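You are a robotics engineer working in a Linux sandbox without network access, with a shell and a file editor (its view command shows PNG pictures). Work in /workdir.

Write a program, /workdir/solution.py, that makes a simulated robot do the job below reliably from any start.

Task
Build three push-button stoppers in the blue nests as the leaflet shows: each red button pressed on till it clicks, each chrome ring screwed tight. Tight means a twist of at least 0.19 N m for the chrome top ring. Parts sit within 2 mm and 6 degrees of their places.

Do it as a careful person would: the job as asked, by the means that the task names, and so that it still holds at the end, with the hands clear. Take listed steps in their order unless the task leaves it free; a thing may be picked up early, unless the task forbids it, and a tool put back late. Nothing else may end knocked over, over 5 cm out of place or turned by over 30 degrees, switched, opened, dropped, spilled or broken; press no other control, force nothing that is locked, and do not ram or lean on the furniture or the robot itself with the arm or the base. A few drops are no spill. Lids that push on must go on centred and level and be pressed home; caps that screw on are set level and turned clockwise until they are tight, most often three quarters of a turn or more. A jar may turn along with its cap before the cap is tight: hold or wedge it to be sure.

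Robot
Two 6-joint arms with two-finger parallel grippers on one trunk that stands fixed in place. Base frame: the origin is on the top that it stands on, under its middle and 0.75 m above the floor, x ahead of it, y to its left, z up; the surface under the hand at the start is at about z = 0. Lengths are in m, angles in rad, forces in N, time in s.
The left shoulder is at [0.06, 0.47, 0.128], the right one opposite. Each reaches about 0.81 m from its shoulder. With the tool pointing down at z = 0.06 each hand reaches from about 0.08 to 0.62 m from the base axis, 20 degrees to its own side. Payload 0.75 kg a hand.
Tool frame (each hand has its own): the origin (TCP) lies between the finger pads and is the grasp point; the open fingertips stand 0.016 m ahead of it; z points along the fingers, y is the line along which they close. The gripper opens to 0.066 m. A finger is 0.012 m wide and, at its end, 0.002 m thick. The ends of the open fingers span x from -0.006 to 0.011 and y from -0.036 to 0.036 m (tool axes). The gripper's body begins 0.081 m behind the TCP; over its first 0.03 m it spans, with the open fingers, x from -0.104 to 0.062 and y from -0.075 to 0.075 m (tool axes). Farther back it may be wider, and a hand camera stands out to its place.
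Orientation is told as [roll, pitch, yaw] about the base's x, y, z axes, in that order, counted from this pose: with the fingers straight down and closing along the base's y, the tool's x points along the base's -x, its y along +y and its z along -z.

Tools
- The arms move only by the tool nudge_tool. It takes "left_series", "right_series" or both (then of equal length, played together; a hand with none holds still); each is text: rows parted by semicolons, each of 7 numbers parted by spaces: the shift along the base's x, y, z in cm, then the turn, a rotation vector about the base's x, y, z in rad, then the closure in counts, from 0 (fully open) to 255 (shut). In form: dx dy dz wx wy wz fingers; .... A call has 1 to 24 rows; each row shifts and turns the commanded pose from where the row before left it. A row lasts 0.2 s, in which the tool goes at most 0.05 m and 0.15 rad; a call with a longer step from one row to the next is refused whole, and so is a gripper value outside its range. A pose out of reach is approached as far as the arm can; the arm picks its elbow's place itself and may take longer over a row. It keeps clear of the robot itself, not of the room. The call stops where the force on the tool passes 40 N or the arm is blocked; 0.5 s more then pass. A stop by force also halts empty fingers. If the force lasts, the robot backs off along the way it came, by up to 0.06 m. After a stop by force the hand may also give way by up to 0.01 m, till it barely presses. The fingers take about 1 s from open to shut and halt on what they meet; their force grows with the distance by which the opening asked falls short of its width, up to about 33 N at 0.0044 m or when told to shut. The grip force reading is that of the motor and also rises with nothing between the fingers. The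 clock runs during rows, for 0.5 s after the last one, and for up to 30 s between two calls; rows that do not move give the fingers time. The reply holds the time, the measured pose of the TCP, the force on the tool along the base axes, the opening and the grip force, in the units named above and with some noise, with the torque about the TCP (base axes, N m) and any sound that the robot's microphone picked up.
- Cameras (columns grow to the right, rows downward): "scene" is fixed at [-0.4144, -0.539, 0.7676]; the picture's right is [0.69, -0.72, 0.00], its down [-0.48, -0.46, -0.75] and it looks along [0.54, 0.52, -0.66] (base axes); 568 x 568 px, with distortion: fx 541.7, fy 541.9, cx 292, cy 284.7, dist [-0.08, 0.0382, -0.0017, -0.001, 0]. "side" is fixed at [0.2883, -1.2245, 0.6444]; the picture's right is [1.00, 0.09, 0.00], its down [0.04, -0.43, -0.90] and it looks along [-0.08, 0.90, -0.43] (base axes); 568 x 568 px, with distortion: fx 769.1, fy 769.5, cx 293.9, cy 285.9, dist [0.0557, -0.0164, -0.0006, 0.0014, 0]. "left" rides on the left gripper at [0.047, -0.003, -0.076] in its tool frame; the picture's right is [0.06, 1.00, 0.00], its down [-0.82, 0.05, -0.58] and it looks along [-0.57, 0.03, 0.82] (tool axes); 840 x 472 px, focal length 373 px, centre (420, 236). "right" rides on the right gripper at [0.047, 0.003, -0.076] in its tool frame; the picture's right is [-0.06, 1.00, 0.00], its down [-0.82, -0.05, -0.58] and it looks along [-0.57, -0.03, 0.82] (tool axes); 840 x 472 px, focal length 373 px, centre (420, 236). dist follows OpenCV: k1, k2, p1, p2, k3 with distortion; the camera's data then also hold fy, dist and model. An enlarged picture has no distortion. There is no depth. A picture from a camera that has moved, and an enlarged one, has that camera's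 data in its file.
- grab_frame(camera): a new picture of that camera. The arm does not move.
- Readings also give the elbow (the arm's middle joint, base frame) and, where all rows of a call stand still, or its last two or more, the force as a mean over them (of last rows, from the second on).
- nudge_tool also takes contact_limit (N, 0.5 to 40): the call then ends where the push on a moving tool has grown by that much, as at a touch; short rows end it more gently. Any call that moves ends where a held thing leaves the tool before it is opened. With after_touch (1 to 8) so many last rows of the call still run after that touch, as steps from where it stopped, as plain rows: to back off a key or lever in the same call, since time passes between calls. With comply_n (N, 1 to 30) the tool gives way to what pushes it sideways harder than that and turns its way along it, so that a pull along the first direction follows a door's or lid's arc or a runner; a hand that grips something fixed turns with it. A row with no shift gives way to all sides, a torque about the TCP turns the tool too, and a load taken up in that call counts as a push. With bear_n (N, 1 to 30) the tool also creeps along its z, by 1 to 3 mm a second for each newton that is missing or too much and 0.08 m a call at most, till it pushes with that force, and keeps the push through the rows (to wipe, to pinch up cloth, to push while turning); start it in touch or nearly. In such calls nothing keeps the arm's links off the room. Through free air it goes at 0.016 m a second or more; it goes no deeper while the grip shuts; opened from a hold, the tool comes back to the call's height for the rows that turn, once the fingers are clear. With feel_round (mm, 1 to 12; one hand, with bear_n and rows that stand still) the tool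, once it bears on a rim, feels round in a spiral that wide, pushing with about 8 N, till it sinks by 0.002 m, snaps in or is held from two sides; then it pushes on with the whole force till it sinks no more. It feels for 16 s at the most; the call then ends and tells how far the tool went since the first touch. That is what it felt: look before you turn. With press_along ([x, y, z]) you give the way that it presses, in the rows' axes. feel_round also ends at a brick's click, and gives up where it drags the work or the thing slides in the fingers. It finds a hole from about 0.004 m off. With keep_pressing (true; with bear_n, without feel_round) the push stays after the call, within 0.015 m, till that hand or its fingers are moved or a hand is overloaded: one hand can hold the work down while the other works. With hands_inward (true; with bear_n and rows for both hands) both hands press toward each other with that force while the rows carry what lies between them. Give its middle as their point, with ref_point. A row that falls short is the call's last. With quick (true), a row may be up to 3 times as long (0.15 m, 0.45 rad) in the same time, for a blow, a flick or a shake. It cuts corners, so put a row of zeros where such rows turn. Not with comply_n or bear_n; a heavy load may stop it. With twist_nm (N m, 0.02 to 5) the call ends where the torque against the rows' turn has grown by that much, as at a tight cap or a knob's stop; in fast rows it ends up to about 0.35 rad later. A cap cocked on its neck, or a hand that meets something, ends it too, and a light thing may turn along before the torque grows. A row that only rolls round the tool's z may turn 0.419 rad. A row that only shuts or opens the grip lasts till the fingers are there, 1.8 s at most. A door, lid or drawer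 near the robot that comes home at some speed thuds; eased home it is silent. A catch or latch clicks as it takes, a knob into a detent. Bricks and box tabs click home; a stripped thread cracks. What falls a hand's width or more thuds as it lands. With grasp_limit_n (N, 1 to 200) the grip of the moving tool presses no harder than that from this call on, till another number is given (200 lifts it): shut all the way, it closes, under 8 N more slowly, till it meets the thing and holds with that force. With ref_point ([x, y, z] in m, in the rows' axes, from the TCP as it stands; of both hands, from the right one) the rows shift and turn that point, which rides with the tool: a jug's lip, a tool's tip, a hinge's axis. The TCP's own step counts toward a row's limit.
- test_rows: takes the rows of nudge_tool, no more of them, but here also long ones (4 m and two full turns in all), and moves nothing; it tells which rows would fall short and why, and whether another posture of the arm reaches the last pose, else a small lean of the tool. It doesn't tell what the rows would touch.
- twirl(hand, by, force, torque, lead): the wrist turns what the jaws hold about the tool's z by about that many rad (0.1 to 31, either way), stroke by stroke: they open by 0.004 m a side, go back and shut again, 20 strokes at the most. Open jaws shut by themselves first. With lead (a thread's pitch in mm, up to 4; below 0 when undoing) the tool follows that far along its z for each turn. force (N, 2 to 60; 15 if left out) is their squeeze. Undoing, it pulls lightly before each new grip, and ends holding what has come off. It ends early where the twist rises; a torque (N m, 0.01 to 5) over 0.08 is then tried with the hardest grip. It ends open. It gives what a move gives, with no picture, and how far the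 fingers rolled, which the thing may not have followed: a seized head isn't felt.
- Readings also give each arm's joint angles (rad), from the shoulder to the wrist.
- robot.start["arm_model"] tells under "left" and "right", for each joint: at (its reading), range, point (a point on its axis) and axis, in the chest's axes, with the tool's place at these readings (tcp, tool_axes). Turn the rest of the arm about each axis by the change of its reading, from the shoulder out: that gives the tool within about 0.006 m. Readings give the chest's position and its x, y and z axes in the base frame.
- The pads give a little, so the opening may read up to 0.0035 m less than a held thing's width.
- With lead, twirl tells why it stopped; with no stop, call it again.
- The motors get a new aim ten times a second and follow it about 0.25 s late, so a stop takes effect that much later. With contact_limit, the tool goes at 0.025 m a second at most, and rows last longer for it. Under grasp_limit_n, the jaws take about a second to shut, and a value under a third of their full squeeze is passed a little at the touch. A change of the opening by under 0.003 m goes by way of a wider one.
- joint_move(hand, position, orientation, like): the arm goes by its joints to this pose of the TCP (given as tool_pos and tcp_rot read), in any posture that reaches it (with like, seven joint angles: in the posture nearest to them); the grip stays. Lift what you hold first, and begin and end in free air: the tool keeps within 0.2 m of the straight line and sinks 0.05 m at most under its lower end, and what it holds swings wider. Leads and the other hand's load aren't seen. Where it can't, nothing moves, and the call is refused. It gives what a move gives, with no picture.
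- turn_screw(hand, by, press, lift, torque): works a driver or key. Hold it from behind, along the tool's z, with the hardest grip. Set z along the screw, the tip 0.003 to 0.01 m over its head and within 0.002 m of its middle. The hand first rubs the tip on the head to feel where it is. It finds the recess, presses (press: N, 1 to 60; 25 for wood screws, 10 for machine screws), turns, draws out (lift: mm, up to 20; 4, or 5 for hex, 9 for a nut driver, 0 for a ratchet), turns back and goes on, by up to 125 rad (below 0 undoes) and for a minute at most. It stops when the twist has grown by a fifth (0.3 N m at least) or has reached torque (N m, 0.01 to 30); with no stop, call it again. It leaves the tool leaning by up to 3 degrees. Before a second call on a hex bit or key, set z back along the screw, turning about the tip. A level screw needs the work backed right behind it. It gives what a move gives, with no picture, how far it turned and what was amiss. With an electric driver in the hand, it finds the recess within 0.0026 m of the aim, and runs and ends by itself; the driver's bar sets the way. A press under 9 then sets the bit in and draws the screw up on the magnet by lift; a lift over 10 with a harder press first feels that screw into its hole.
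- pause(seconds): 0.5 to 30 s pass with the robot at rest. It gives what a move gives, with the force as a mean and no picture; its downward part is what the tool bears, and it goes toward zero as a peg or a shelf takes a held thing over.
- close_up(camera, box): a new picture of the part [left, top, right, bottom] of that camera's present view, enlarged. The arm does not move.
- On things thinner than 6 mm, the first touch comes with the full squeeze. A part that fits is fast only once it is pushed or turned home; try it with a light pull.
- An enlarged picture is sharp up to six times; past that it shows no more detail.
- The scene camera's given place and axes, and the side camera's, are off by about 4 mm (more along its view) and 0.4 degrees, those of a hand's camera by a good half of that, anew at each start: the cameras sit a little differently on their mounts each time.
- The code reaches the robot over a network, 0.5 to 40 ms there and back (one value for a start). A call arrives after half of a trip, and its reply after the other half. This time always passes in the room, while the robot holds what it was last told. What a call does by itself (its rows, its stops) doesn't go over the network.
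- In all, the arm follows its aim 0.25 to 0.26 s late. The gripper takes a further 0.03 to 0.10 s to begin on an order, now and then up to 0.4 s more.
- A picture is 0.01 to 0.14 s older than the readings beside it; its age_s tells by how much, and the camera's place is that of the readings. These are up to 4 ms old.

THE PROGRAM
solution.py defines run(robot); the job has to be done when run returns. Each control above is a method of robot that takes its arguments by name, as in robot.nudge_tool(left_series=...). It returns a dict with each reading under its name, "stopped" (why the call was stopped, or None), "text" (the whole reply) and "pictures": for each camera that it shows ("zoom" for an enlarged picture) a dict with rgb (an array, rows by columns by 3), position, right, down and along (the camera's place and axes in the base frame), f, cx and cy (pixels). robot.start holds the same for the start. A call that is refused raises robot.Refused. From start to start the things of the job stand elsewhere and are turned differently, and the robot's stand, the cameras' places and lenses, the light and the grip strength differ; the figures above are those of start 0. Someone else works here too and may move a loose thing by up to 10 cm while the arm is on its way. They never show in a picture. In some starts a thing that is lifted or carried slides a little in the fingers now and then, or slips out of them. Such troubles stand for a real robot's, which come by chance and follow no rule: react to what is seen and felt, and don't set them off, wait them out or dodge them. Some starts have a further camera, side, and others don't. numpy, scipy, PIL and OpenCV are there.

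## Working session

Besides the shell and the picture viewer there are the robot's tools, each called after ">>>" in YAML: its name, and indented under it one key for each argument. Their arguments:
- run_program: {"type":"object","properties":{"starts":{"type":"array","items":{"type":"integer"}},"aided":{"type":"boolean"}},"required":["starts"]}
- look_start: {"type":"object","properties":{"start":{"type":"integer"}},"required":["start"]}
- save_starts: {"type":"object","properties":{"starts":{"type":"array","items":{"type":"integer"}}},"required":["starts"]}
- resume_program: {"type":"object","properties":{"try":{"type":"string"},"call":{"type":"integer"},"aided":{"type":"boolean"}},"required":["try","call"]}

Start 0 reads:
time_s: 0.0
left_tool_pos: [0.3212, 0.149, 0.2293]
left_tcp_rot: [0.009, 0.007, -0.002]
left_contact_force: [0.0, -0.5, 0.5]
left_ft_torque: [-0.02, 0.01, 0.0]
left_grip_width: 0.0659
left_gripper_force: 0.0
left_joint angles: [0.887, 0.195, 0.0, 1.314, 0.0, 1.644, 0.885]
left_elbow: [0.1353, 0.3791, 0.4108]
right_tool_pos: [0.316, -0.1613, 0.2295]
right_tcp_rot: [-0.009, 0.007, 0.002]
right_contact_force: [0.0, -0.3, -0.1]
right_ft_torque: [0.02, 0.0, -0.02]
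right_grip_width: 0.0658
right_gripper_force: 0.1
right_joint angles: [0.878, 0.148, 0.0, 1.377, 0.0, 1.627, 0.876]
right_elbow: [0.1265, -0.3912, 0.4126]
chest position: [0.0, 0.0001, 0.1279]
chest axes: [[1.0, 0.0, 0.0], [0.0, 1.0, 0.0], [0.0, 0.0, 1.0]]
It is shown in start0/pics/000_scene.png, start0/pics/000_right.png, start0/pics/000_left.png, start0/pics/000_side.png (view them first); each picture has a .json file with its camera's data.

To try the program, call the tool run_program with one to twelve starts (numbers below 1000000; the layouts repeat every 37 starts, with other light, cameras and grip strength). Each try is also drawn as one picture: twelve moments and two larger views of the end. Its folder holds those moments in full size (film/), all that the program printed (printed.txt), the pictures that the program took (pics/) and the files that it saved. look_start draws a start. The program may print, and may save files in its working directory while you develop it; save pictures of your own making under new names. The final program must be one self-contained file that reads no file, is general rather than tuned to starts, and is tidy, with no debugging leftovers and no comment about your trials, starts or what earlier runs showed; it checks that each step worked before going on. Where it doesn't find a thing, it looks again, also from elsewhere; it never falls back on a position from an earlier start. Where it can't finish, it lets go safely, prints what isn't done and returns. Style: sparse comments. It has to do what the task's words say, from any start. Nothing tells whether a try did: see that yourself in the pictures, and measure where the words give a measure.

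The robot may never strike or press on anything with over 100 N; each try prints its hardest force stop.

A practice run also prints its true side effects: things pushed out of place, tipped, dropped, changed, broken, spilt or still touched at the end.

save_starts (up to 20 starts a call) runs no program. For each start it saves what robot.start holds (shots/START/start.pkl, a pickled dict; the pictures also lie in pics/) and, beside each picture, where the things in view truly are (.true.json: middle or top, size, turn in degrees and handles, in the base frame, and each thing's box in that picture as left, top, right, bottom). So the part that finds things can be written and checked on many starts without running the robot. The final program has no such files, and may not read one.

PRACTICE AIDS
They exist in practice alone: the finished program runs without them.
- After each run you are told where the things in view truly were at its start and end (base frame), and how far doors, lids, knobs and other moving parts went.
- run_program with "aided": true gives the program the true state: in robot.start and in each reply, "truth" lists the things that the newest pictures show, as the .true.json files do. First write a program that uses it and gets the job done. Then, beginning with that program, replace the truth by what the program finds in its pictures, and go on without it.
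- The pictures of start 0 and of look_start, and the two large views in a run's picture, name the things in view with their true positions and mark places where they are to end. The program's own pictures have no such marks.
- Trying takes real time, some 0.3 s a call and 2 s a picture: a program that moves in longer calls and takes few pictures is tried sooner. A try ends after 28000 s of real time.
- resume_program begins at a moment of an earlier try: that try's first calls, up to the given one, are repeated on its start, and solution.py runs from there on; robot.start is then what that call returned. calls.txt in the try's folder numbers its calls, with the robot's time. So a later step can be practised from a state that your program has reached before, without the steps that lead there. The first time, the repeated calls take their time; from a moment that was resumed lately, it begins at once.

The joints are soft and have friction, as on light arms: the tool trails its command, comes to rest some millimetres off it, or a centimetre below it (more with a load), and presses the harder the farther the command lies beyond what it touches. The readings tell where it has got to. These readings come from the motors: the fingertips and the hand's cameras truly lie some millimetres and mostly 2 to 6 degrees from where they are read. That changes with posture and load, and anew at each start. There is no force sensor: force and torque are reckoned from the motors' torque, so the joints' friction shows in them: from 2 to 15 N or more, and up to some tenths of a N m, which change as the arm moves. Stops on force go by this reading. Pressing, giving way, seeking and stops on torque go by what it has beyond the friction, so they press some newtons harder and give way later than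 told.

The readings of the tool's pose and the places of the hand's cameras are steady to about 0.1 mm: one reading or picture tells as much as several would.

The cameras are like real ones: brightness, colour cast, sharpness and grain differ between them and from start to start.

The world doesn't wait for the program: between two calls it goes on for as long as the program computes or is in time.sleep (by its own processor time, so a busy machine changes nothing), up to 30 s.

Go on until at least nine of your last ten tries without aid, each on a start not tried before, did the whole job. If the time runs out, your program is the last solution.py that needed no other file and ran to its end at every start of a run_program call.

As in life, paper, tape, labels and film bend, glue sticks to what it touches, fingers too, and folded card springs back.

```bash
cd /workdir; ls -laR . | head -50; cat start0/pics/*.json; nproc; python3 -V
```

```text
.:
total 16
drwxr-xr-x  4 agent agent 4096 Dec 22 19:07 .
drwxr-xr-x 22 root  root  4096 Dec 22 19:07 ..
drwxr-xr-x  2 agent agent 4096 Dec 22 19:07 pics
drwxr-xr-x  3 agent agent 4096 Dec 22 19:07 start0

./pics:
total 8
drwxr-xr-x 2 agent agent 4096 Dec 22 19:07 .
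drwxr-xr-x 4 agent agent 4096 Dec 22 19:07 ..

./start0:
total 12
drwxr-xr-x 3 agent agent 4096 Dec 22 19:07 .
drwxr-xr-x 4 agent agent 4096 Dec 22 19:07 ..
drwxr-xr-x 2 agent agent 4096 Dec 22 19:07 pics

./start0/pics:
total 1696
drwxr-xr-x 2 agent agent   4096 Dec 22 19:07 .
drwxr-xr-x 3 agent agent   4096 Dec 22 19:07 ..
-rw-r--r-- 1 agent agent    197 Jan  1  1970 000_left.json
-rw-r--r-- 1 agent agent 441296 Jan  1  1970 000_left.png
-rw-r--r-- 1 agent agent    201 Jan  1  1970 000_right.json
-rw-r--r-- 1 agent agent 431081 Jan  1  1970 000_right.png
-rw-r--r-- 1 agent agent    275 Jan  1  1970 000_scene.json
-rw-r--r-- 1 agent agent 423750 Jan  1  1970 000_scene.png
-rw-r--r-- 1 agent agent    275 Jan  1  1970 000_side.json
-rw-r--r-- 1 agent agent 406601 Jan  1  1970 000_side.png
{"position": [0.2752, 0.1465, 0.3054], "right": [-0.0589, 0.9982, 0.0112], "down": [0.8205, 0.042, 0.5701], "along": [0.5686, 0.0428, -0.8215], "f": 372.8, "cx": 420.0, "cy": 236.0, "age_s": 0.046}{"position": [0.2693, -0.1574, 0.3051], "right": [0.0579, 0.9982, -0.0075], "down": [0.8201, -0.0433, 0.5706], "along": [0.5693, -0.0392, -0.8212], "f": 372.8, "cx": 420.0, "cy": 236.0, "age_s": 0.039}{"position": [-0.4144, -0.539, 0.7676], "right": [0.6912, -0.7226, 0.0], "down": [-0.4799, -0.459, -0.7477], "along": [0.5403, 0.5168, -0.6641], "f": 541.7, "cx": 292.0, "cy": 284.7, "fy": 541.9, "dist": [-0.08, 0.0382, -0.0017, -0.001, 0], "model": "radial", "age_s": 0.019}{"position": [0.2883, -1.2245, 0.6444], "right": [0.9956, 0.0937, 0.0], "down": [0.0403, -0.4281, -0.9029], "along": [-0.0846, 0.8989, -0.43], "f": 769.1, "cx": 293.9, "cy": 285.9, "fy": 769.5, "dist": [0.0557, -0.0164, -0.0006, 0.0014, 0], "model": "radial", "age_s": 0.033}2
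Python 3.13.15
```

View /workdir/start0/pics/000_scene.png

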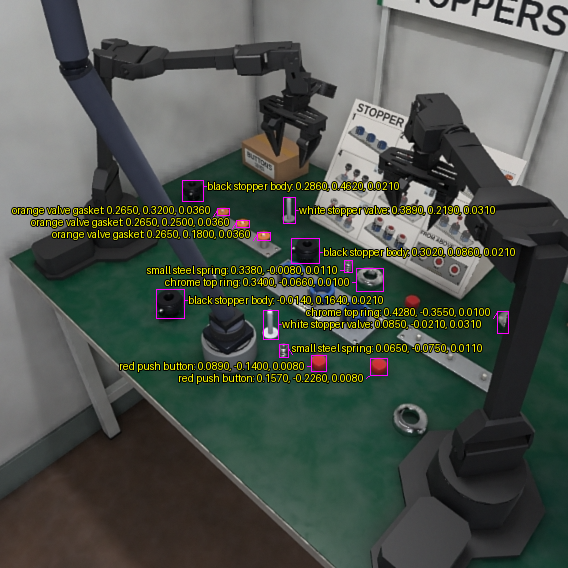

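View /workdir/start0/pics/000_right.png

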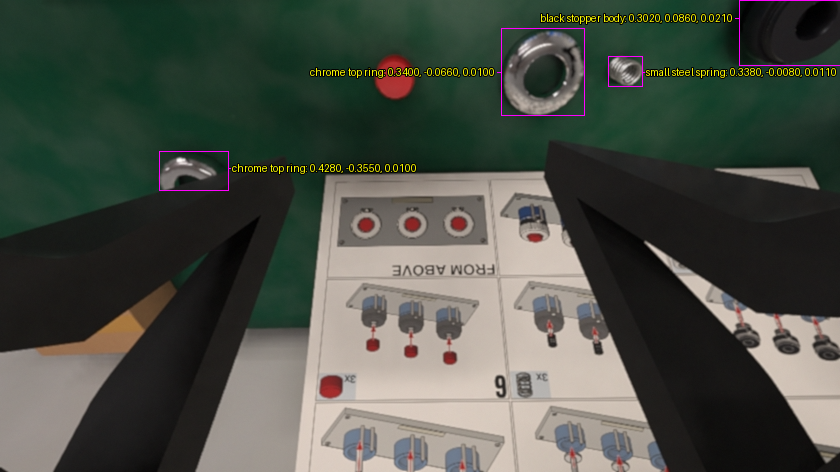

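View /workdir/start0/pics/000_left.png

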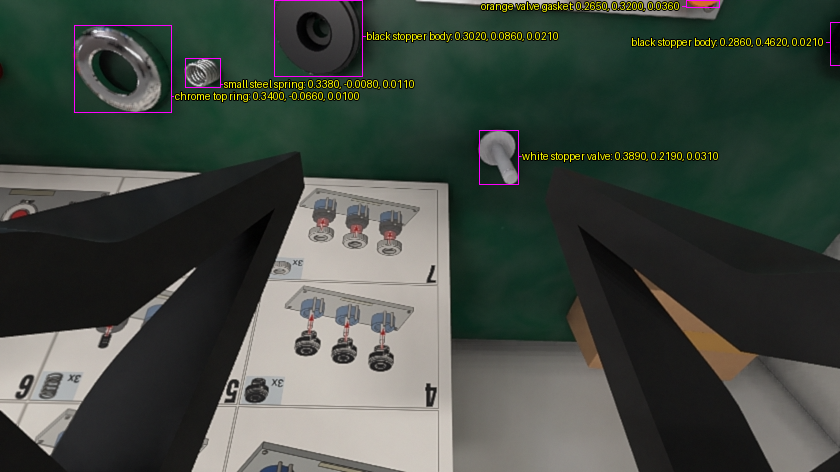

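View /workdir/start0/pics/000_side.png

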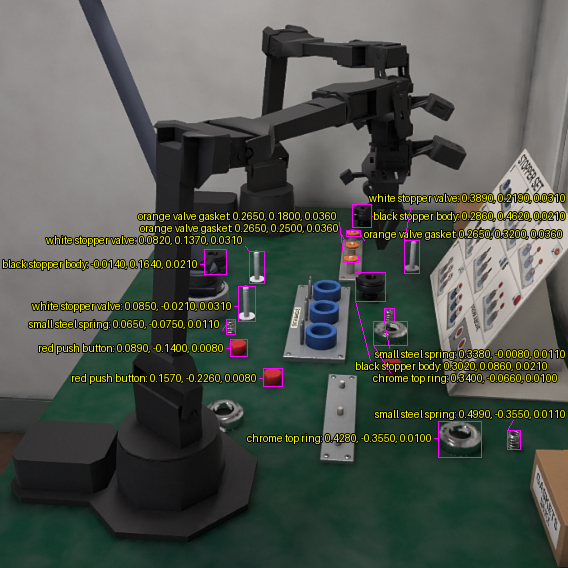

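>>> save_starts:
  starts: [0,1,2,3,4,5,6,7,8,9,10,11,12,13,14,15,16,17,18,19]

```text
shots/0: start.pkl, pics/000_scene.true.json, pics/000_right.true.json, pics/000_left.true.json, pics/000_side.true.json
shots/1: start.pkl, pics/000_scene.true.json, pics/000_right.true.json, pics/000_left.true.json, pics/000_side.true.json
shots/2: start.pkl, pics/000_scene.true.json, pics/000_right.true.json, pics/000_left.true.json, pics/000_side.true.json
shots/3: start.pkl, pics/000_scene.true.json, pics/000_right.true.json, pics/000_left.true.json, pics/000_side.true.json
shots/4: start.pkl, pics/000_scene.true.json, pics/000_right.true.json, pics/000_left.true.json, pics/000_side.true.json
shots/5: start.pkl, pics/000_scene.true.json, pics/000_right.true.json, pics/000_left.true.json, pics/000_side.true.json
shots/6: start.pkl, pics/000_scene.true.json, pics/000_right.true.json, pics/000_left.true.json, pics/000_side.true.json
shots/7: start.pkl, pics/000_scene.true.json, pics/000_right.true.json, pics/000_left.true.json, pics/000_side.true.json
shots/8: start.pkl, pics/000_scene.true.json, pics/000_right.true.json, pics/000_left.true.json, pics/000_side.true.json
shots/9: start.pkl, pics/000_scene.true.json, pics/000_right.true.json, pics/000_left.true.json, pics/000_side.true.json
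shots/10: start.pkl, pics/000_scene.true.json, pics/000_right.true.json, pics/000_left.true.json, pics/000_side.true.json
shots/11: start.pkl, pics/000_scene.true.json, pics/000_right.true.json, pics/000_left.true.json, pics/000_side.true.json
shots/12: start.pkl, pics/000_scene.true.json, pics/000_right.true.json, pics/000_left.true.json, pics/000_side.true.json
shots/13: start.pkl, pics/000_scene.true.json, pics/000_right.true.json, pics/000_left.true.json, pics/000_side.true.json
shots/14: start.pkl, pics/000_scene.true.json, pics/000_right.true.json, pics/000_left.true.json, pics/000_side.true.json
shots/15: start.pkl, pics/000_scene.true.json, pics/000_right.true.json, pics/000_left.true.json, pics/000_side.true.json
shots/16: start.pkl, pics/000_scene.true.json, pics/000_right.true.json, pics/000_left.true.json, pics/000_side.true.json
shots/17: start.pkl, pics/000_scene.true.json, pics/000_right.true.json, pics/000_left.true.json, pics/000_side.true.json
shots/18: start.pkl, pics/000_scene.true.json, pics/000_right.true.json, pics/000_left.true.json, pics/000_side.true.json
shots/19: start.pkl, pics/000_scene.true.json, pics/000_right.true.json, pics/000_left.true.json, pics/000_side.true.json
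```

```bash
cd /workdir; cat > solution.py <<'EOF'
import numpy as np
from PIL import Image
def run(robot):
    print({k:v for k,v in robot.start.items() if k!='pictures'})
    print(robot.start['pictures'].keys())
    r=robot.close_up(camera='scene', box=[330,80,540,290])
    print(r['text'])
    r=robot.close_up(camera='side', box=[420,140,568,400])
    r=robot.close_up(camera='side', box=[260,250,400,390])
    r=robot.close_up(camera='side', box=[300,190,420,310])
    r=robot.close_up(camera='left', box=[200,160,480,440])
    r=robot.close_up(camera='right', box=[300,160,620,472])
    print(dir(robot))
EOF
```

```text
(no output)
```

>>> run_program:
  starts: [0]
  aided: true

```text
start 0: the program ran to its end; ended at 0 s after 6 calls; force stops 0; side effects: none; picture: runs/002_start0/film.png
truly, at the start (base frame, m): white stopper valve middle [0.085, -0.021, 0.031], turned 144.0 degrees; orange valve gasket middle [0.265, 0.32, 0.036], turned -90.0 degrees; black stopper body middle [0.286, 0.462, 0.021], turned -46.0 degrees; small steel spring middle [0.499, -0.355, 0.011], turned -7.0 degrees; white stopper valve middle [0.082, 0.137, 0.031], turned 79.0 degrees; orange valve gasket middle [0.265, 0.25, 0.036], turned -90.0 degrees; black stopper body middle [-0.014, 0.164, 0.021], turned -70.0 degrees; small steel spring middle [0.338, -0.008, 0.011], turned 24.0 degrees; white stopper valve middle [0.389, 0.219, 0.031], turned -71.0 degrees; orange valve gasket middle [0.265, 0.18, 0.036], turned -90.0 degrees; black stopper body middle [0.302, 0.086, 0.021], turned -132.0 degrees; small steel spring middle [0.065, -0.075, 0.011], turned -24.0 degrees; red push button middle [0.089, -0.14, 0.008], turned 68.0 degrees; chrome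 top ring middle [0.34, -0.066, 0.01], turned 171.0 degrees; red push button middle [0.157, -0.226, 0.008], turned -167.0 degrees; chrome top ring middle [0.428, -0.355, 0.01], turned 9.0 degrees
truly, at the end (base frame, m): white stopper valve middle [0.085, -0.021, 0.031], turned 144.0 degrees; orange valve gasket middle [0.265, 0.32, 0.036], turned -90.0 degrees; black stopper body middle [0.286, 0.462, 0.021], turned -46.0 degrees; small steel spring middle [0.499, -0.355, 0.011], turned -7.0 degrees; white stopper valve middle [0.082, 0.137, 0.031], turned 79.0 degrees; orange valve gasket middle [0.265, 0.25, 0.036], turned -90.0 degrees; black stopper body middle [-0.014, 0.164, 0.021], turned -70.0 degrees; small steel spring middle [0.338, -0.008, 0.011], turned 24.0 degrees; white stopper valve middle [0.389, 0.219, 0.031], turned -71.0 degrees; orange valve gasket middle [0.265, 0.18, 0.036], turned -90.0 degrees; black stopper body middle [0.302, 0.086, 0.021], turned -132.0 degrees; small steel spring middle [0.065, -0.075, 0.011], turned -24.0 degrees; red push button middle [0.089, -0.14, 0.008], turned 68.0 degrees; chrome top ring middle [0.34, -0.066, 0.01], turned 171.0 degrees; red push button middle [0.157, -0.226, 0.008], turned -167.0 degrees; chrome top ring middle [0.428, -0.355, 0.01], turned 9.0 degrees
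e top ring', 'centre': [0.34, -0.066, 0.01], 'size': [0.057, 0.057, 0.019], 'yaw': 171.0, 'tilt': 0, 'foot_top_z': [0.0, 0.019]}, {'name': 'red push button', 'centre': [0.157, -0.226, 0.008], 'size': [0.028, 0.028, 0.016], 'yaw': -167.0, 'tilt': 0, 'foot_top_z': [0.0, 0.016]}, {'name': 'chrome top ring', 'centre': [0.428, -0.355, 0.01], 'size': [0.057, 0.057, 0.019], 'yaw': 9.0, 'tilt': 0, 'foot_top_z': [0.0, 0.019]}], 'arm_model': {'left': {'at': [0.8875, 0.19583, 0.0, 1.31388, 0.0, 1.6441, 0.88453], 'range': [[-3.05433, 3.05433], [-1.81514, 1.22173], [0.0, 0.0], [0.03491, 3.10669], [-3.05433, 3.05433], [-1.8326, 2.19911], [-3.05433, 3.05433]], 'point': [[0.06, 0.47, -0.048], [0.06, 0.47, 0.0], [0.06, 0.47, 0.0], [0.1337, 0.3795, 0.2827], [0.2598, 0.2246, 0.2949], [0.3228, 0.1472, 0.3011], [0.322, 0.1482, 0.1963]], 'axis': [[0.0, 0.0, -1.0], [0.7755, 0.6314, 0.0], [0.0, 0.0, 0.0], [0.7755, 0.6314, 0.0], [-0.6302, 0.774, -0.0611], [0.7755, 0.6314, 0.0001], [0.0076, -0.0095, 0.9999]], 'slides': [False, False, False, False, False, False, False], 'tcp': [0.3213, 0.1491, 0.1013], 'tool_axes': [[-1.0, 0.002, 0.0069], [0.0021, 1.0, 0.0095], [-0.0068, 0.0095, -0.9999]]}, 'right': {'at': [0.8786, 0.1487, 0.0, 1.37741, 0.00017, 1.62647, 0.87668], 'range': [[-3.05433, 3.05433], [-1.81514, 1.22173], [0.0, 0.0], [0.03491, 3.10669], [-3.05433, 3.05433], [-1.8326, 2.19911], [-3.05433, 3.05433]], 'point': [[0.06, -0.47, -0.048], [0.06, -0.47, 0.0], [0.06, -0.47, 0.0], [0.126, -0.3904, 0.2879], [0.2535, -0.2366, 0.2968], [0.3172, -0.1597, 0.3013], [0.3165, -0.1606, 0.1965]], 'axis': [[0.0, 0.0, 1.0], [-0.7699, 0.6382, 0.0], [0.0, 0.0, 0.0], [-0.7699, 0.6382, 0.0], [0.6376, 0.7691, 0.0446], [-0.7699, 0.6382, 0.0001], [-0.0071, -0.0084, -0.9999]], 'slides': [False, False, False, False, False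, False, False], 'tcp': [0.3159, -0.1614, 0.1015], 'tool_axes': [[-1.0, -0.0012, 0.0063], [-0.0013, 1.0, -0.0084], [-0.0063, -0.0084, -0.9999]]}}}
dict_keys(['scene', 'right', 'left', 'side'])
2.63 times; it has an f, cx and cy of its own
['Refused', '__class__', '__delattr__', '__dict__', '__dir__', '__doc__', '__eq__', '__firstlineno__', '__format__', '__ge__', '__getattr__', '__getattribute__', '__getstate__', '__gt__', '__hash__', '__init__', '__init_subclass__', '__le__', '__lt__', '__module__', '__ne__', '__new__', '__reduce__', '__reduce_ex__', '__repr__', '__setattr__', '__sizeof__', '__static_attributes__', '__str__', '__subclasshook__', '__weakref__', '_answer', '_n', 'start']
```

```bash
cd /workdir; ls -R runs/002_start0; cat runs/002_start0/calls.txt; head -c 5000 runs/002_start0/printed.txt; echo; cat shots/0/pics/000_scene.true.json | head -c 1500; ls shots/0/pics
```

```text
runs/002_start0:
calls.txt
film
film.png
pics
printed.txt
solution.py

runs/002_start0/film:
00_0s.png
01_0s.png
02_0s.png
03_0s.png
04_0s.png
05_0s.png
06_0s.png
07_0s.png
08_0s.png
09_0s.png
10_0s.png
11_0s.png

runs/002_start0/pics:
000_left.json
000_left.png
000_right.json
000_right.png
000_scene.json
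000_scene.png
000_side.json
000_side.png
001_zoom.json
001_zoom.png
002_zoom.json
002_zoom.png
003_zoom.json
003_zoom.png
004_zoom.json
004_zoom.png
005_zoom.json
005_zoom.png
006_zoom.json
006_zoom.png
1 0.1 s close_up
2 0.1 s close_up
3 0.1 s close_up
4 0.2 s close_up
5 0.2 s close_up
6 0.2 s close_up
{'stopped': None, 'text': 'time_s: 0.0\nleft_tool_pos: [0.3212, 0.149, 0.2293]\nleft_tcp_rot: [0.009, 0.007, -0.002]\nleft_contact_force: [0.0, -0.5, 0.5]\nleft_ft_torque: [-0.02, 0.01, 0.0]\nleft_grip_width: 0.0659\nleft_gripper_force: 0.0\nleft_joint angles: [0.887, 0.195, 0.0, 1.314, 0.0, 1.644, 0.885]\nleft_elbow: [0.1353, 0.3791, 0.4108]\nright_tool_pos: [0.316, -0.1613, 0.2295]\nright_tcp_rot: [-0.009, 0.007, 0.002]\nright_contact_force: [0.0, -0.3, -0.1]\nright_ft_torque: [0.02, 0.0, -0.02]\nright_grip_width: 0.0658\nright_gripper_force: 0.1\nright_joint angles: [0.878, 0.148, 0.0, 1.377, 0.0, 1.627, 0.876]\nright_elbow: [0.1265, -0.3912, 0.4126]\nchest position: [0.0, 0.0001, 0.1279]\nchest axes: [[1.0, 0.0, 0.0], [0.0, 1.0, 0.0], [0.0, 0.0, 1.0]]', 'time_s': 0.0, 'left_tool_pos': [0.3212, 0.149, 0.2293], 'left_tcp_rot': [0.009, 0.007, -0.002], 'left_contact_force': [0.0, -0.5, 0.5], 'left_ft_torque': [-0.02, 0.01, 0.0], 'left_grip_width': 0.0659, 'left_gripper_force': 0.0, 'left_joint angles': [0.887, 0.195, 0.0, 1.314, 0.0, 1.644, 0.885], 'left_elbow': [0.1353, 0.3791, 0.4108], 'right_tool_pos': [0.316, -0.1613, 0.2295], 'right_tcp_rot': [-0.009, 0.007, 0.002], 'right_contact_force': [0.0, -0.3, -0.1], 'right_ft_torque': [0.02, 0.0, -0.02], 'right_grip_width': 0.0658, 'right_gripper_force': 0.1, 'right_joint angles': [0.878, 0.148, 0.0, 1.377, 0.0, 1.627, 0.876], 'right_elbow': [0.1265, -0.3912, 0.4126], 'chest position': [0.0, 0.0001, 0.1279], 'chest axes': [[1.0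, 0.0, 0.0], [0.0, 1.0, 0.0], [0.0, 0.0, 1.0]], 'truth': [{'name': 'white stopper valve', 'centre': [0.085, -0.021, 0.031], 'size': [0.03, 0.03, 0.062], 'yaw': 144.0, 'tilt': 0, 'foot_top_z': [0.0, 0.062]}, {'name': 'orange valve gasket', 'centre': [0.265, 0.32, 0.036], 'size': [0.029, 0.028, 0.004], 'yaw': -90.0, 'tilt': 0, 'foot_top_z': [0.034, 0.038]}, {'name': 'black stopper body', 'centre': [0.286, 0.462, 0.021], 'size': [0.054, 0.062, 0.042], 'yaw': -46.0, 'tilt': 0, 'foot_top_z': [0.0, 0.042]}, {'name': 'small steel spring', 'centre': [0.499, -0.355, 0.011], 'size': [0.017, 0.017, 0.022], 'yaw': -7.0, 'tilt': 0, 'foot_top_z': [0.0, 0.022]}, {'name': 'white stopper valve', 'centre': [0.082, 0.137, 0.031], 'size': [0.03, 0.03, 0.062], 'yaw': 79.0, 'tilt': 0, 'foot_top_z': [0.0, 0.062]}, {'name': 'orange valve gasket', 'centre': [0.265, 0.25, 0.036], 'size': [0.029, 0.028, 0.004], 'yaw': -90.0, 'tilt': 0, 'foot_top_z': [0.034, 0.038]}, {'name': 'black stopper body', 'centre': [-0.014, 0.164, 0.021], 'size': [0.054, 0.062, 0.042], 'yaw': -70.0, 'tilt': 0, 'foot_top_z': [0.0, 0.042]}, {'name': 'small steel spring', 'centre': [0.338, -0.008, 0.011], 'size': [0.017, 0.017, 0.022], 'yaw': 24.0, 'tilt': 0, 'foot_top_z': [0.0, 0.022]}, {'name': 'white stopper valve', 'centre': [0.389, 0.219, 0.031], 'size': [0.03, 0.03, 0.062], 'yaw': -71.0, 'tilt': 0, 'foot_top_z': [0.0, 0.062]}, {'name': 'orange valve gasket', 'centre': [0.265, 0.18, 0.036], 'size': [0.029, 0.028, 0.004], 'yaw': -90.0, 'tilt': 0, 'foot_top_z': [0.034, 0.038]}, {'name': 'black stopper body', 'centre': [0.302, 0.086, 0.021], 'size': [0.054, 0.062, 0.042], 'yaw': -132.0, 'tilt': 0, 'foot_top_z': [0.0, 0.042]}, {'name': 'small steel spring', 'centre': [0.065, -0.075, 0.011], 'size': [0.017, 0.017, 0.022], 'yaw':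 -24.0, 'tilt': 0, 'foot_top_z': [0.0, 0.022]}, {'name': 'red push button', 'centre': [0.089, -0.14, 0.008], 'size': [0.028, 0.028, 0.016], 'yaw': 68.0, 'tilt': 0, 'foot_top_z': [0.0, 0.016]}, {'name': 'chrome top ring', 'centre': [0.34, -0.066, 0.01], 'size': [0.057, 0.057, 0.019], 'yaw': 171.0, 'tilt': 0, 'foot_top_z': [0.0, 0.019]}, {'name': 'red push button', 'centre': [0.157, -0.226, 0.008], 'size': [0.028, 0.028, 0.016], 'yaw': -167.0, 'tilt': 0, 'foot_top_z': [0.0, 0.016]}, {'name': 'chrome top ring', 'centre': [0.428, -0.355, 0.01], 'size': [0.057, 0.057, 0.019], 'yaw': 9.0, 'tilt': 0, 'foot_top_z': [0.0, 0.019]}], 'arm_model': {'left': {'at': [0.8875, 0.19583, 0.0, 1.31388, 0.0, 1.6441, 0.88453], 'range': [[-3.05433, 3.05433], [-1.81514, 1.22173], [0.0, 0.0], [0.03491, 3.10669], [-3.05433, 3.05433], [-1.8326, 2.19911], [-3.05433, 3.05433]], 'point': [[0.06, 0.47, -0.048], [0.06, 0.47, 0.0], [0.06, 0.47, 0.0], [0.1337, 0.3795, 0.2827], [0.2598, 0.2246, 0.2949], [0.3228, 0.1472, 0.3011], [0.322, 0.1482, 0.1963]], 'axis': [[0.0, 0.0, -1.0], [0.7755, 0.6314, 0.0], [0.0, 0.0, 0.0], [0.7755, 0.6314, 0.0], [-0.6302, 0.774, -0.0611], [0.7755, 0.6314, 0.0001], [0.0076, -0.0095, 0.9999]], 'slides': [False, False, False, False, False, False, False], 'tcp': [0.3213, 0.1491, 0.1013], 'tool_axes': [[-1.0, 0.002, 0.0069], [0.0021, 1.0, 0.0095], [-0.0068, 0.0095, -0.9999]]}, 'right': {'at': [0.8786, 0.1487, 0.0, 1.37741, 0.00017, 1.62647, 0.87668], 'range': [[-3.05433, 3.05433], [-1.81514, 1.22173], [0.0, 0.0], [0.03491, 3.10669], [-3.05433, 3.05433], [-1.8326, 2.19911], [-3.05433, 3.05433]], 'point': [[0.06, -0.47, -0.048], [0.06, -0.47, 0.0], [0.06, -0.47, 0.0], [0.126, -0.3
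{"time_s": 0.0, "things": [{"name": "white stopper valve", "centre": [0.085, -0.021, 0.031], "size": [0.03, 0.03, 0.062], "yaw": 144.0, "tilt": 0, "foot_top_z": [0.0, 0.062], "box": [263, 310, 278, 339]}, {"name": "orange valve gasket", "centre": [0.265, 0.32, 0.036], "size": [0.029, 0.028, 0.004], "yaw": -90.0, "tilt": 0, "foot_top_z": [0.034, 0.038], "box": [217, 208, 229, 215]}, {"name": "black stopper body", "centre": [0.286, 0.462, 0.021], "size": [0.054, 0.062, 0.042], "yaw": -46.0, "tilt": 0, "foot_top_z": [0.0, 0.042], "box": [182, 180, 203, 201]}, {"name": "small steel spring", "centre": [0.499, -0.355, 0.011], "size": [0.017, 0.017, 0.022], "yaw": -7.0, "tilt": 0, "foot_top_z": [0.0, 0.022]}, {"name": "white stopper valve", "centre": [0.082, 0.137, 0.031], "size": [0.03, 0.03, 0.062], "yaw": 79.0, "tilt": 0, "foot_top_z": [0.0, 0.062]}, {"name": "orange valve gasket", "centre": [0.265, 0.25, 0.036], "size": [0.029, 0.028, 0.004], "yaw": -90.0, "tilt": 0, "foot_top_z": [0.034, 0.038], "box": [236, 220, 249, 227]}, {"name": "black stopper body", "centre": [-0.014, 0.164, 0.021], "size": [0.054, 0.062, 0.042], "yaw": -70.0, "tilt": 0, "foot_top_z": [0.0, 0.042], "box": [156, 289, 184, 318]}, {"name": "small steel spring", "centre": [0.338, -0.008, 0.011], "size": [0.017, 0.017, 0.022], "yaw": 24.0, "tilt": 0, "foot_top_z": [0.0, 0.022], "box": [344, 260, 352, 272]}, {"name": "white stopper valve", "centre": [0.389, 0.219, 0.031], "size": [0.03, 0.03, 0.062], "yaw": -71000_left.json
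000_left.png
000_left.true.json
000_right.json
000_right.png
000_right.true.json
000_scene.json
000_scene.png
000_scene.true.json
000_side.json
000_side.png
000_side.true.json
```

View /workdir/runs/002_start0/pics/001_zoom.png

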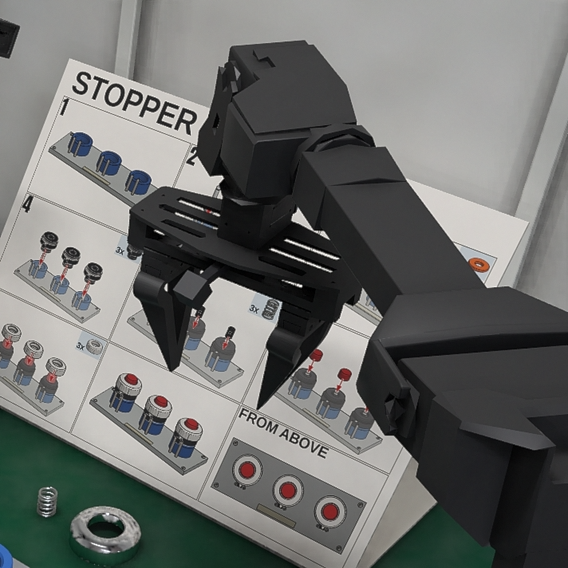

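View /workdir/runs/002_start0/pics/003_zoom.png

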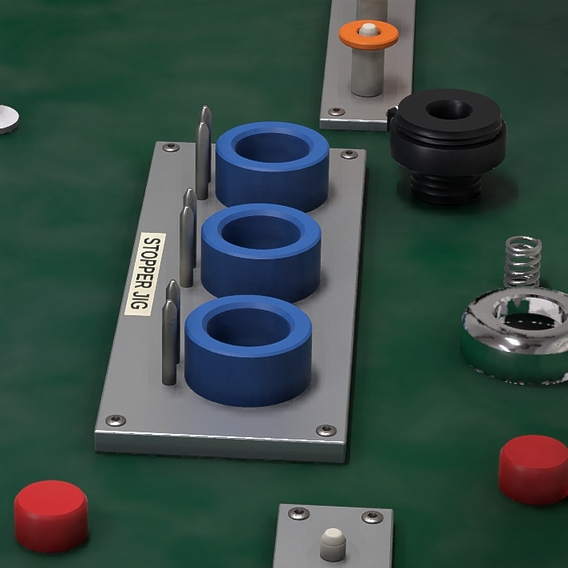

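View /workdir/runs/002_start0/pics/004_zoom.png

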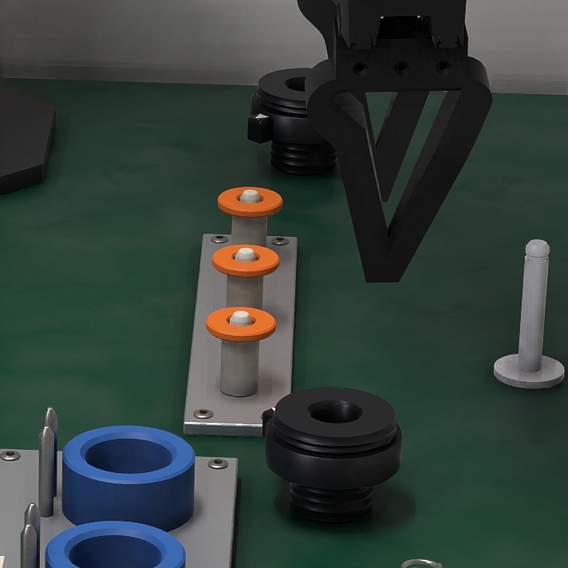

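View /workdir/runs/002_start0/pics/000_scene.png

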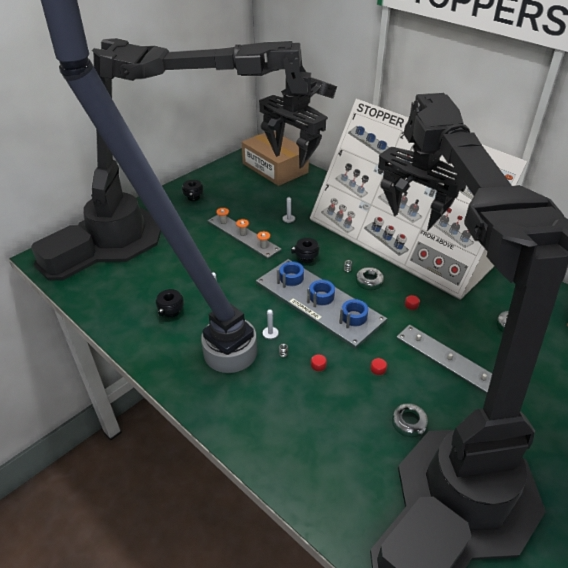

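```bash
cd /workdir; mkdir -p v; cat > solution.py <<'EOF'
import numpy as np
def run(robot):
    r=robot.nudge_tool(right_series=';'.join(['-1 -3 0.5 0 0 0 0']*8), left_series=';'.join(['-1 3 0.5 0 0 0 0']*8))
    print(r['text'], r['pictures'].keys())
    r=robot.close_up(camera='scene', box=[300,80,540,310])
    r=robot.close_up(camera='scene', box=[330,95,430,195])
    r=robot.close_up(camera='scene', box=[380,115,480,215])
    r=robot.close_up(camera='scene', box=[430,135,530,235])
    r=robot.close_up(camera='scene', box=[305,150,405,250])
    r=robot.close_up(camera='scene', box=[355,175,455,275])
    r=robot.close_up(camera='scene', box=[400,195,500,295])
EOF
python3 - <<'EOF'
from PIL import Image
import os
ims=[Image.open(f'shots/{i}/pics/000_scene.png') for i in range(1,13)]
W=Image.new('RGB',(568*4,568*3))
for i,im in enumerate(ims): W.paste(im,(568*(i%4),568*(i//4)))
W.save('v/m.png')
for i in range(20): print(i, [f for f in os.listdir(f'shots/{i}/pics') if f.endswith('png')])
EOF
```

```text
0 ['000_scene.png', '000_left.png', '000_right.png', '000_side.png']
1 ['000_scene.png', '000_left.png', '000_right.png', '000_side.png']
2 ['000_scene.png', '000_left.png', '000_right.png', '000_side.png']
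3 ['000_scene.png', '000_left.png', '000_right.png', '000_side.png']
4 ['000_scene.png', '000_left.png', '000_right.png', '000_side.png']
5 ['000_scene.png', '000_left.png', '000_right.png', '000_side.png']
6 ['000_scene.png', '000_left.png', '000_right.png', '000_side.png']
7 ['000_scene.png', '000_left.png', '000_right.png', '000_side.png']
8 ['000_scene.png', '000_left.png', '000_right.png', '000_side.png']
9 ['000_scene.png', '000_left.png', '000_right.png', '000_side.png']
10 ['000_scene.png', '000_left.png', '000_right.png', '000_side.png']
11 ['000_scene.png', '000_left.png', '000_right.png', '000_side.png']
12 ['000_scene.png', '000_left.png', '000_right.png', '000_side.png']
13 ['000_scene.png', '000_left.png', '000_right.png', '000_side.png']
14 ['000_scene.png', '000_left.png', '000_right.png', '000_side.png']
15 ['000_scene.png', '000_left.png', '000_right.png', '000_side.png']
16 ['000_scene.png', '000_left.png', '000_right.png', '000_side.png']
17 ['000_scene.png', '000_left.png', '000_right.png', '000_side.png']
18 ['000_scene.png', '000_left.png', '000_right.png', '000_side.png']
19 ['000_scene.png', '000_left.png', '000_right.png', '000_side.png']
```

>>> run_program:
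  starts: [0]

```text
start 0: the program ran to its end; ended at 2 s after 8 calls; force stops 0; side effects: none; picture: runs/003_start0/film.png
truly, at the start (base frame, m): white stopper valve middle [0.085, -0.021, 0.031], turned 144.0 degrees; orange valve gasket middle [0.265, 0.32, 0.036], turned -90.0 degrees; black stopper body middle [0.286, 0.462, 0.021], turned -46.0 degrees; small steel spring middle [0.499, -0.355, 0.011], turned -7.0 degrees; white stopper valve middle [0.082, 0.137, 0.031], turned 79.0 degrees; orange valve gasket middle [0.265, 0.25, 0.036], turned -90.0 degrees; black stopper body middle [-0.014, 0.164, 0.021], turned -70.0 degrees; small steel spring middle [0.338, -0.008, 0.011], turned 24.0 degrees; white stopper valve middle [0.389, 0.219, 0.031], turned -71.0 degrees; orange valve gasket middle [0.265, 0.18, 0.036], turned -90.0 degrees; black stopper body middle [0.302, 0.086, 0.021], turned -132.0 degrees; small steel spring middle [0.065, -0.075, 0.011], turned -24.0 degrees; red push button middle [0.089, -0.14, 0.008], turned 68.0 degrees; chrome top ring middle [0.34, -0.066, 0.01], turned 171.0 degrees; red push button middle [0.157, -0.226, 0.008], turned -167.0 degrees; chrome top ring middle [0.428, -0.355, 0.01], turned 9.0 degrees
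truly, at the end (base frame, m): white stopper valve middle [0.085, -0.021, 0.031], turned 144.0 degrees; orange valve gasket middle [0.265, 0.32, 0.036], turned -90.0 degrees; black stopper body middle [0.286, 0.462, 0.021], turned -46.0 degrees; small steel spring middle [0.499, -0.355, 0.011], turned -7.0 degrees; white stopper valve middle [0.082, 0.137, 0.031], turned 79.0 degrees; orange valve gasket middle [0.265, 0.25, 0.036], turned -90.0 degrees; black stopper body middle [-0.014, 0.164, 0.021], turned -70.0 degrees; small steel spring middle [0.338, -0.008, 0.011], turned 24.0 degrees; white stopper valve middle [0.389, 0.219, 0.031], turned -71.0 degrees; orange valve gasket middle [0.265, 0.18, 0.036], turned -90.0 degrees; black stopper body middle [0.302, 0.086, 0.021], turned -132.0 degrees; small steel spring middle [0.065, -0.075, 0.011], turned -24.0 degrees; red push button middle [0.089, -0.14, 0.008], turned 68.0 degrees; chrome top ring middle [0.34, -0.066, 0.01], turned 171.0 degrees; red push button middle [0.157, -0.226, 0.008], turned -167.0 degrees; chrome top ring middle [0.428, -0.355, 0.01], turned 9.0 degrees
time_s: 2.2
left_tool_pos: [0.2443, 0.3852, 0.2739]
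left_tcp_rot: [0.003, 0.007, -0.003]
left_contact_force: [8.1, -3.9, 5.3]
left_ft_torque: [-0.2, -0.32, 0.05]
left_grip_width: 0.0659
left_gripper_force: 0.0
left_joint angles: [0.429, -0.497, 0.0, 1.888, 0.002, 1.759, 0.428]
left_elbow: [-0.0218, 0.5093, 0.4195]
right_tool_pos: [0.2391, -0.3986, 0.2736]
right_tcp_rot: [-0.004, 0.003, 0.003]
right_contact_force: [5.8, 1.9, 4.4]
right_ft_torque: [0.06, -0.32, -0.08]
right_grip_width: 0.0658
right_gripper_force: 0.0
right_joint angles: [0.38, -0.532, 0.0, 1.913, -0.002, 1.766, 0.375]
right_elbow: [-0.03, -0.5074, 0.4137]
left joints allow a turn about the tool's z of: [3.316, -2.618]
right joints allow a turn about the tool's z of: [2.618, -3.316]
chest position: [0.0, 0.0001, 0.1279]
chest axes: [[1.0, 0.0, 0.0], [0.0, 1.0, 0.0], [0.0, 0.0, 1.0]] dict_keys([])
```

View /workdir/v/m.png

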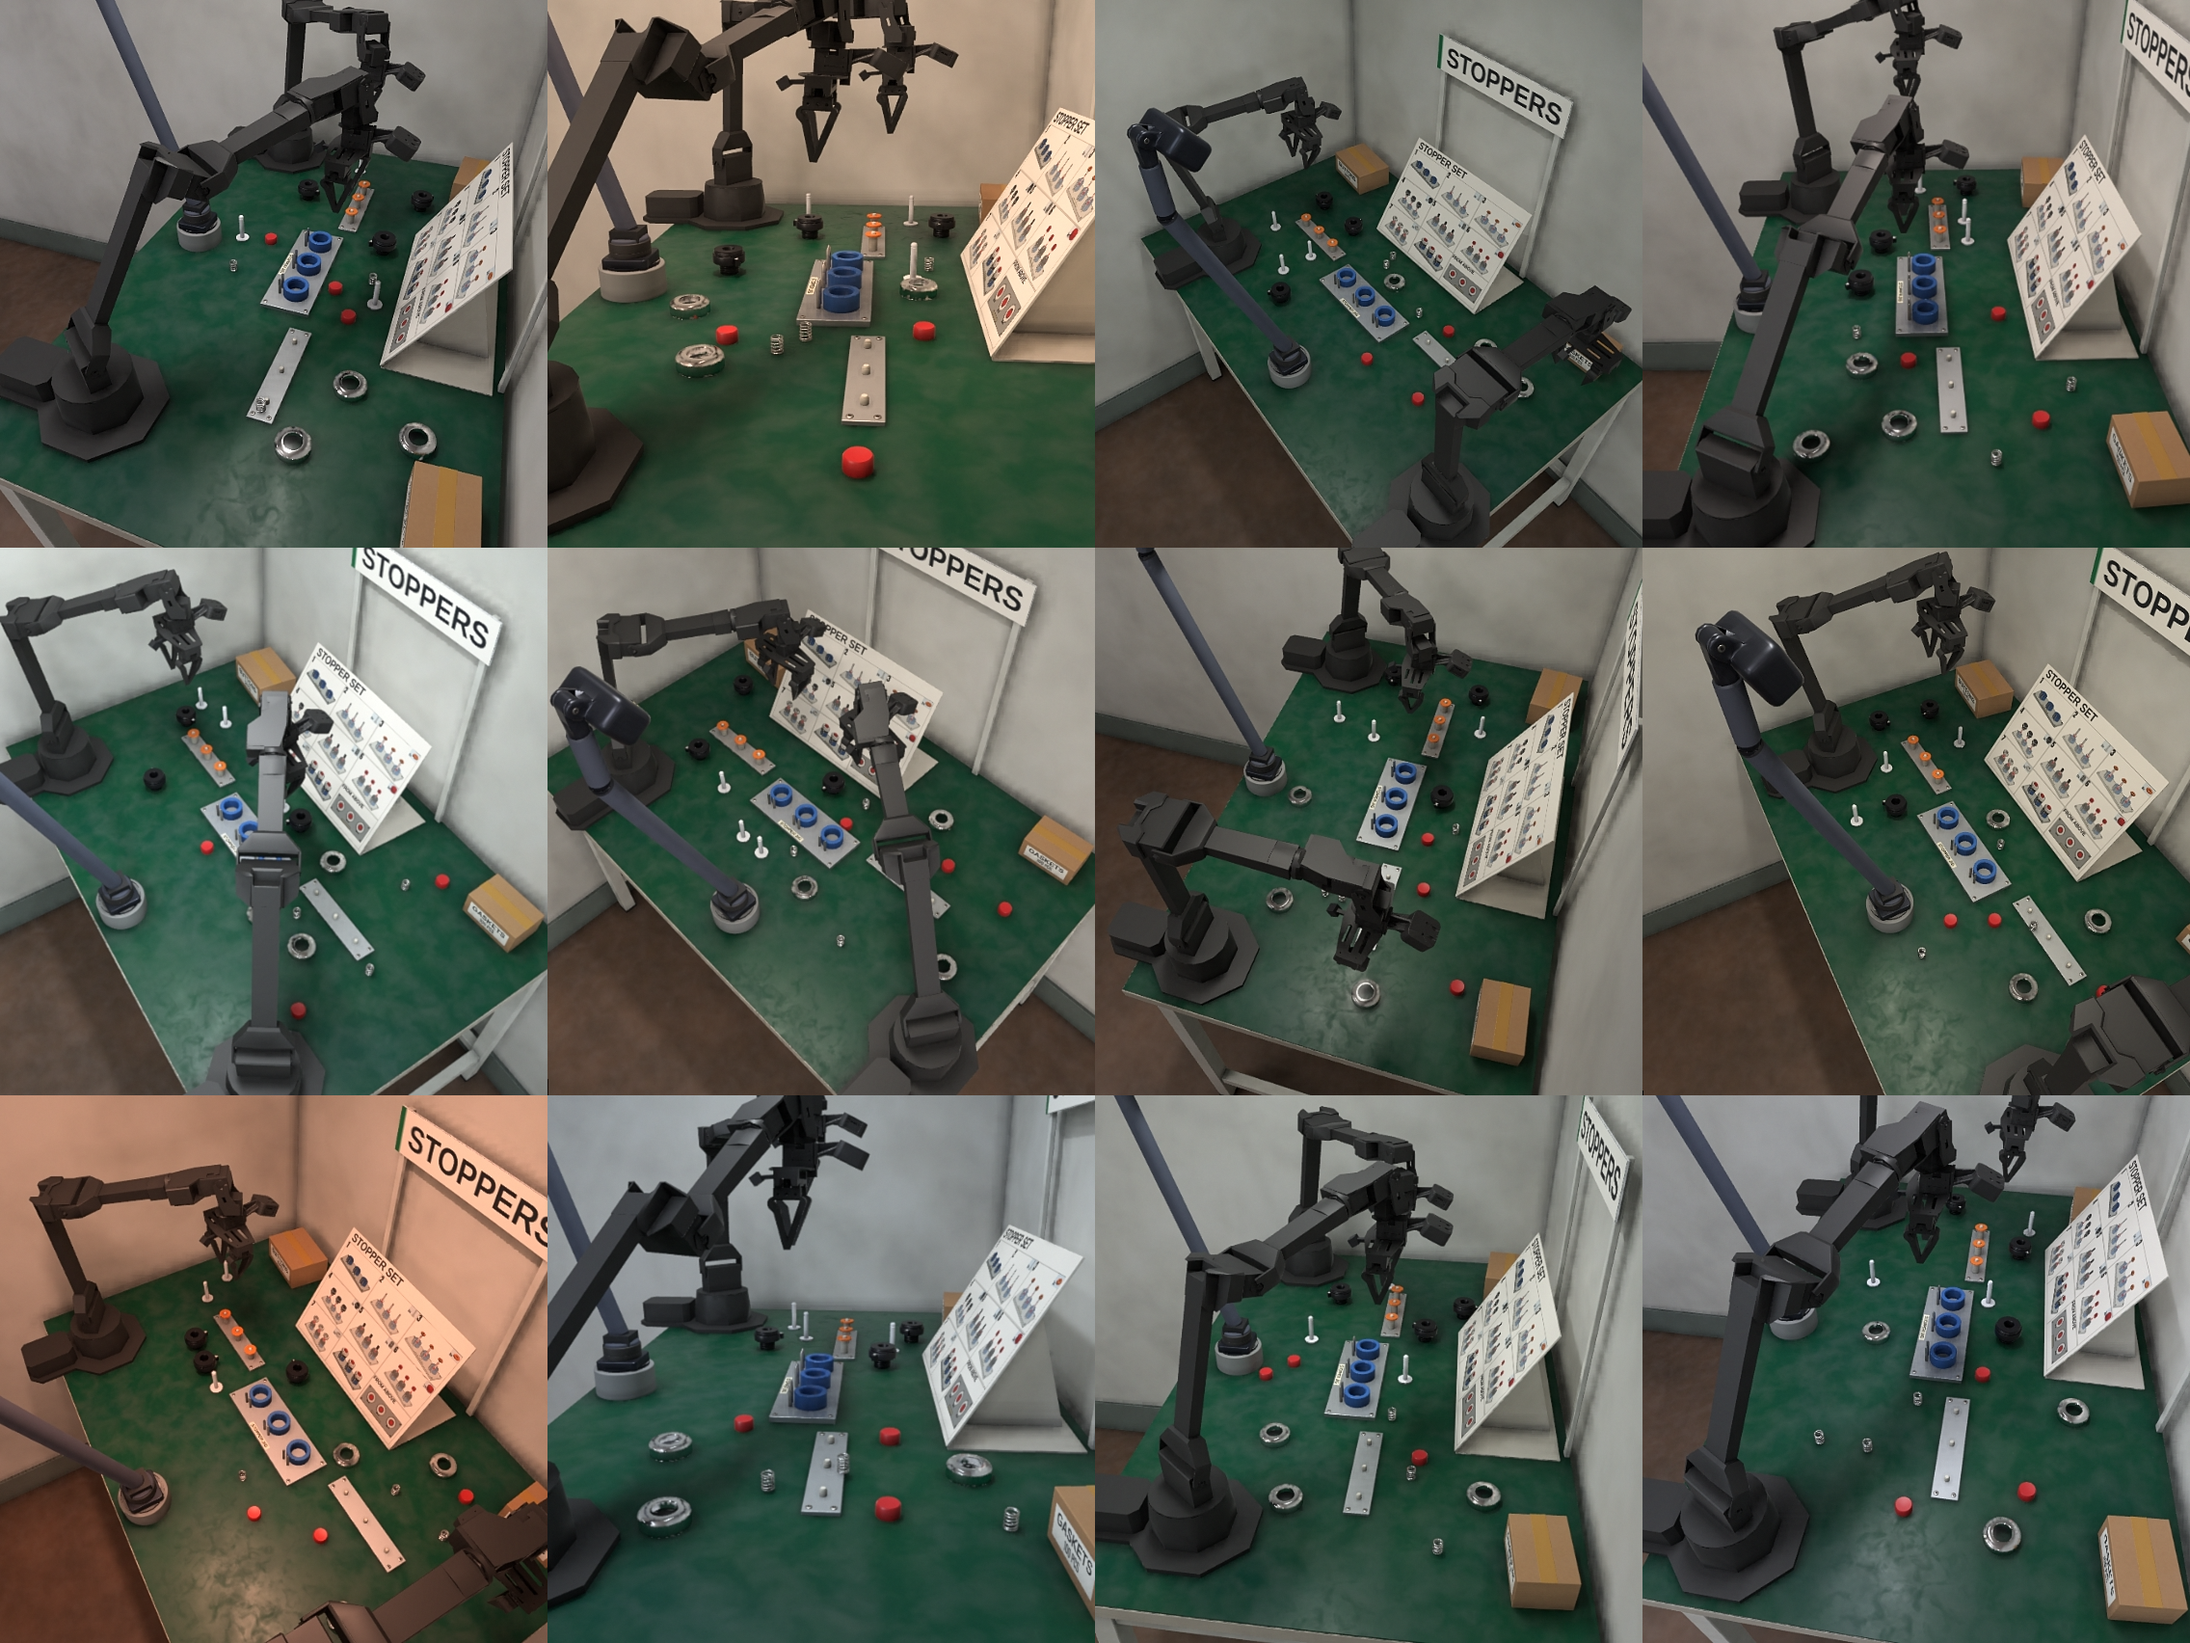

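```bash
cd /workdir; python3 - <<'EOF'
from PIL import Image
ims=[Image.open(f'runs/003_start0/pics/00{i}_zoom.png') for i in range(3,9)]
W=Image.new('RGB',(568*3,568*2))
for i,im in enumerate(ims): W.paste(im,(568*(i%3),568*(i//3)))
W.save('v/m.png')
EOF
ls runs/003_start0/pics
```

```text
000_left.json
000_left.png
000_right.json
000_right.png
000_scene.json
000_scene.png
000_side.json
000_side.png
002_zoom.json
002_zoom.png
003_zoom.json
003_zoom.png
004_zoom.json
004_zoom.png
005_zoom.json
005_zoom.png
006_zoom.json
006_zoom.png
007_zoom.json
007_zoom.png
008_zoom.json
008_zoom.png
```

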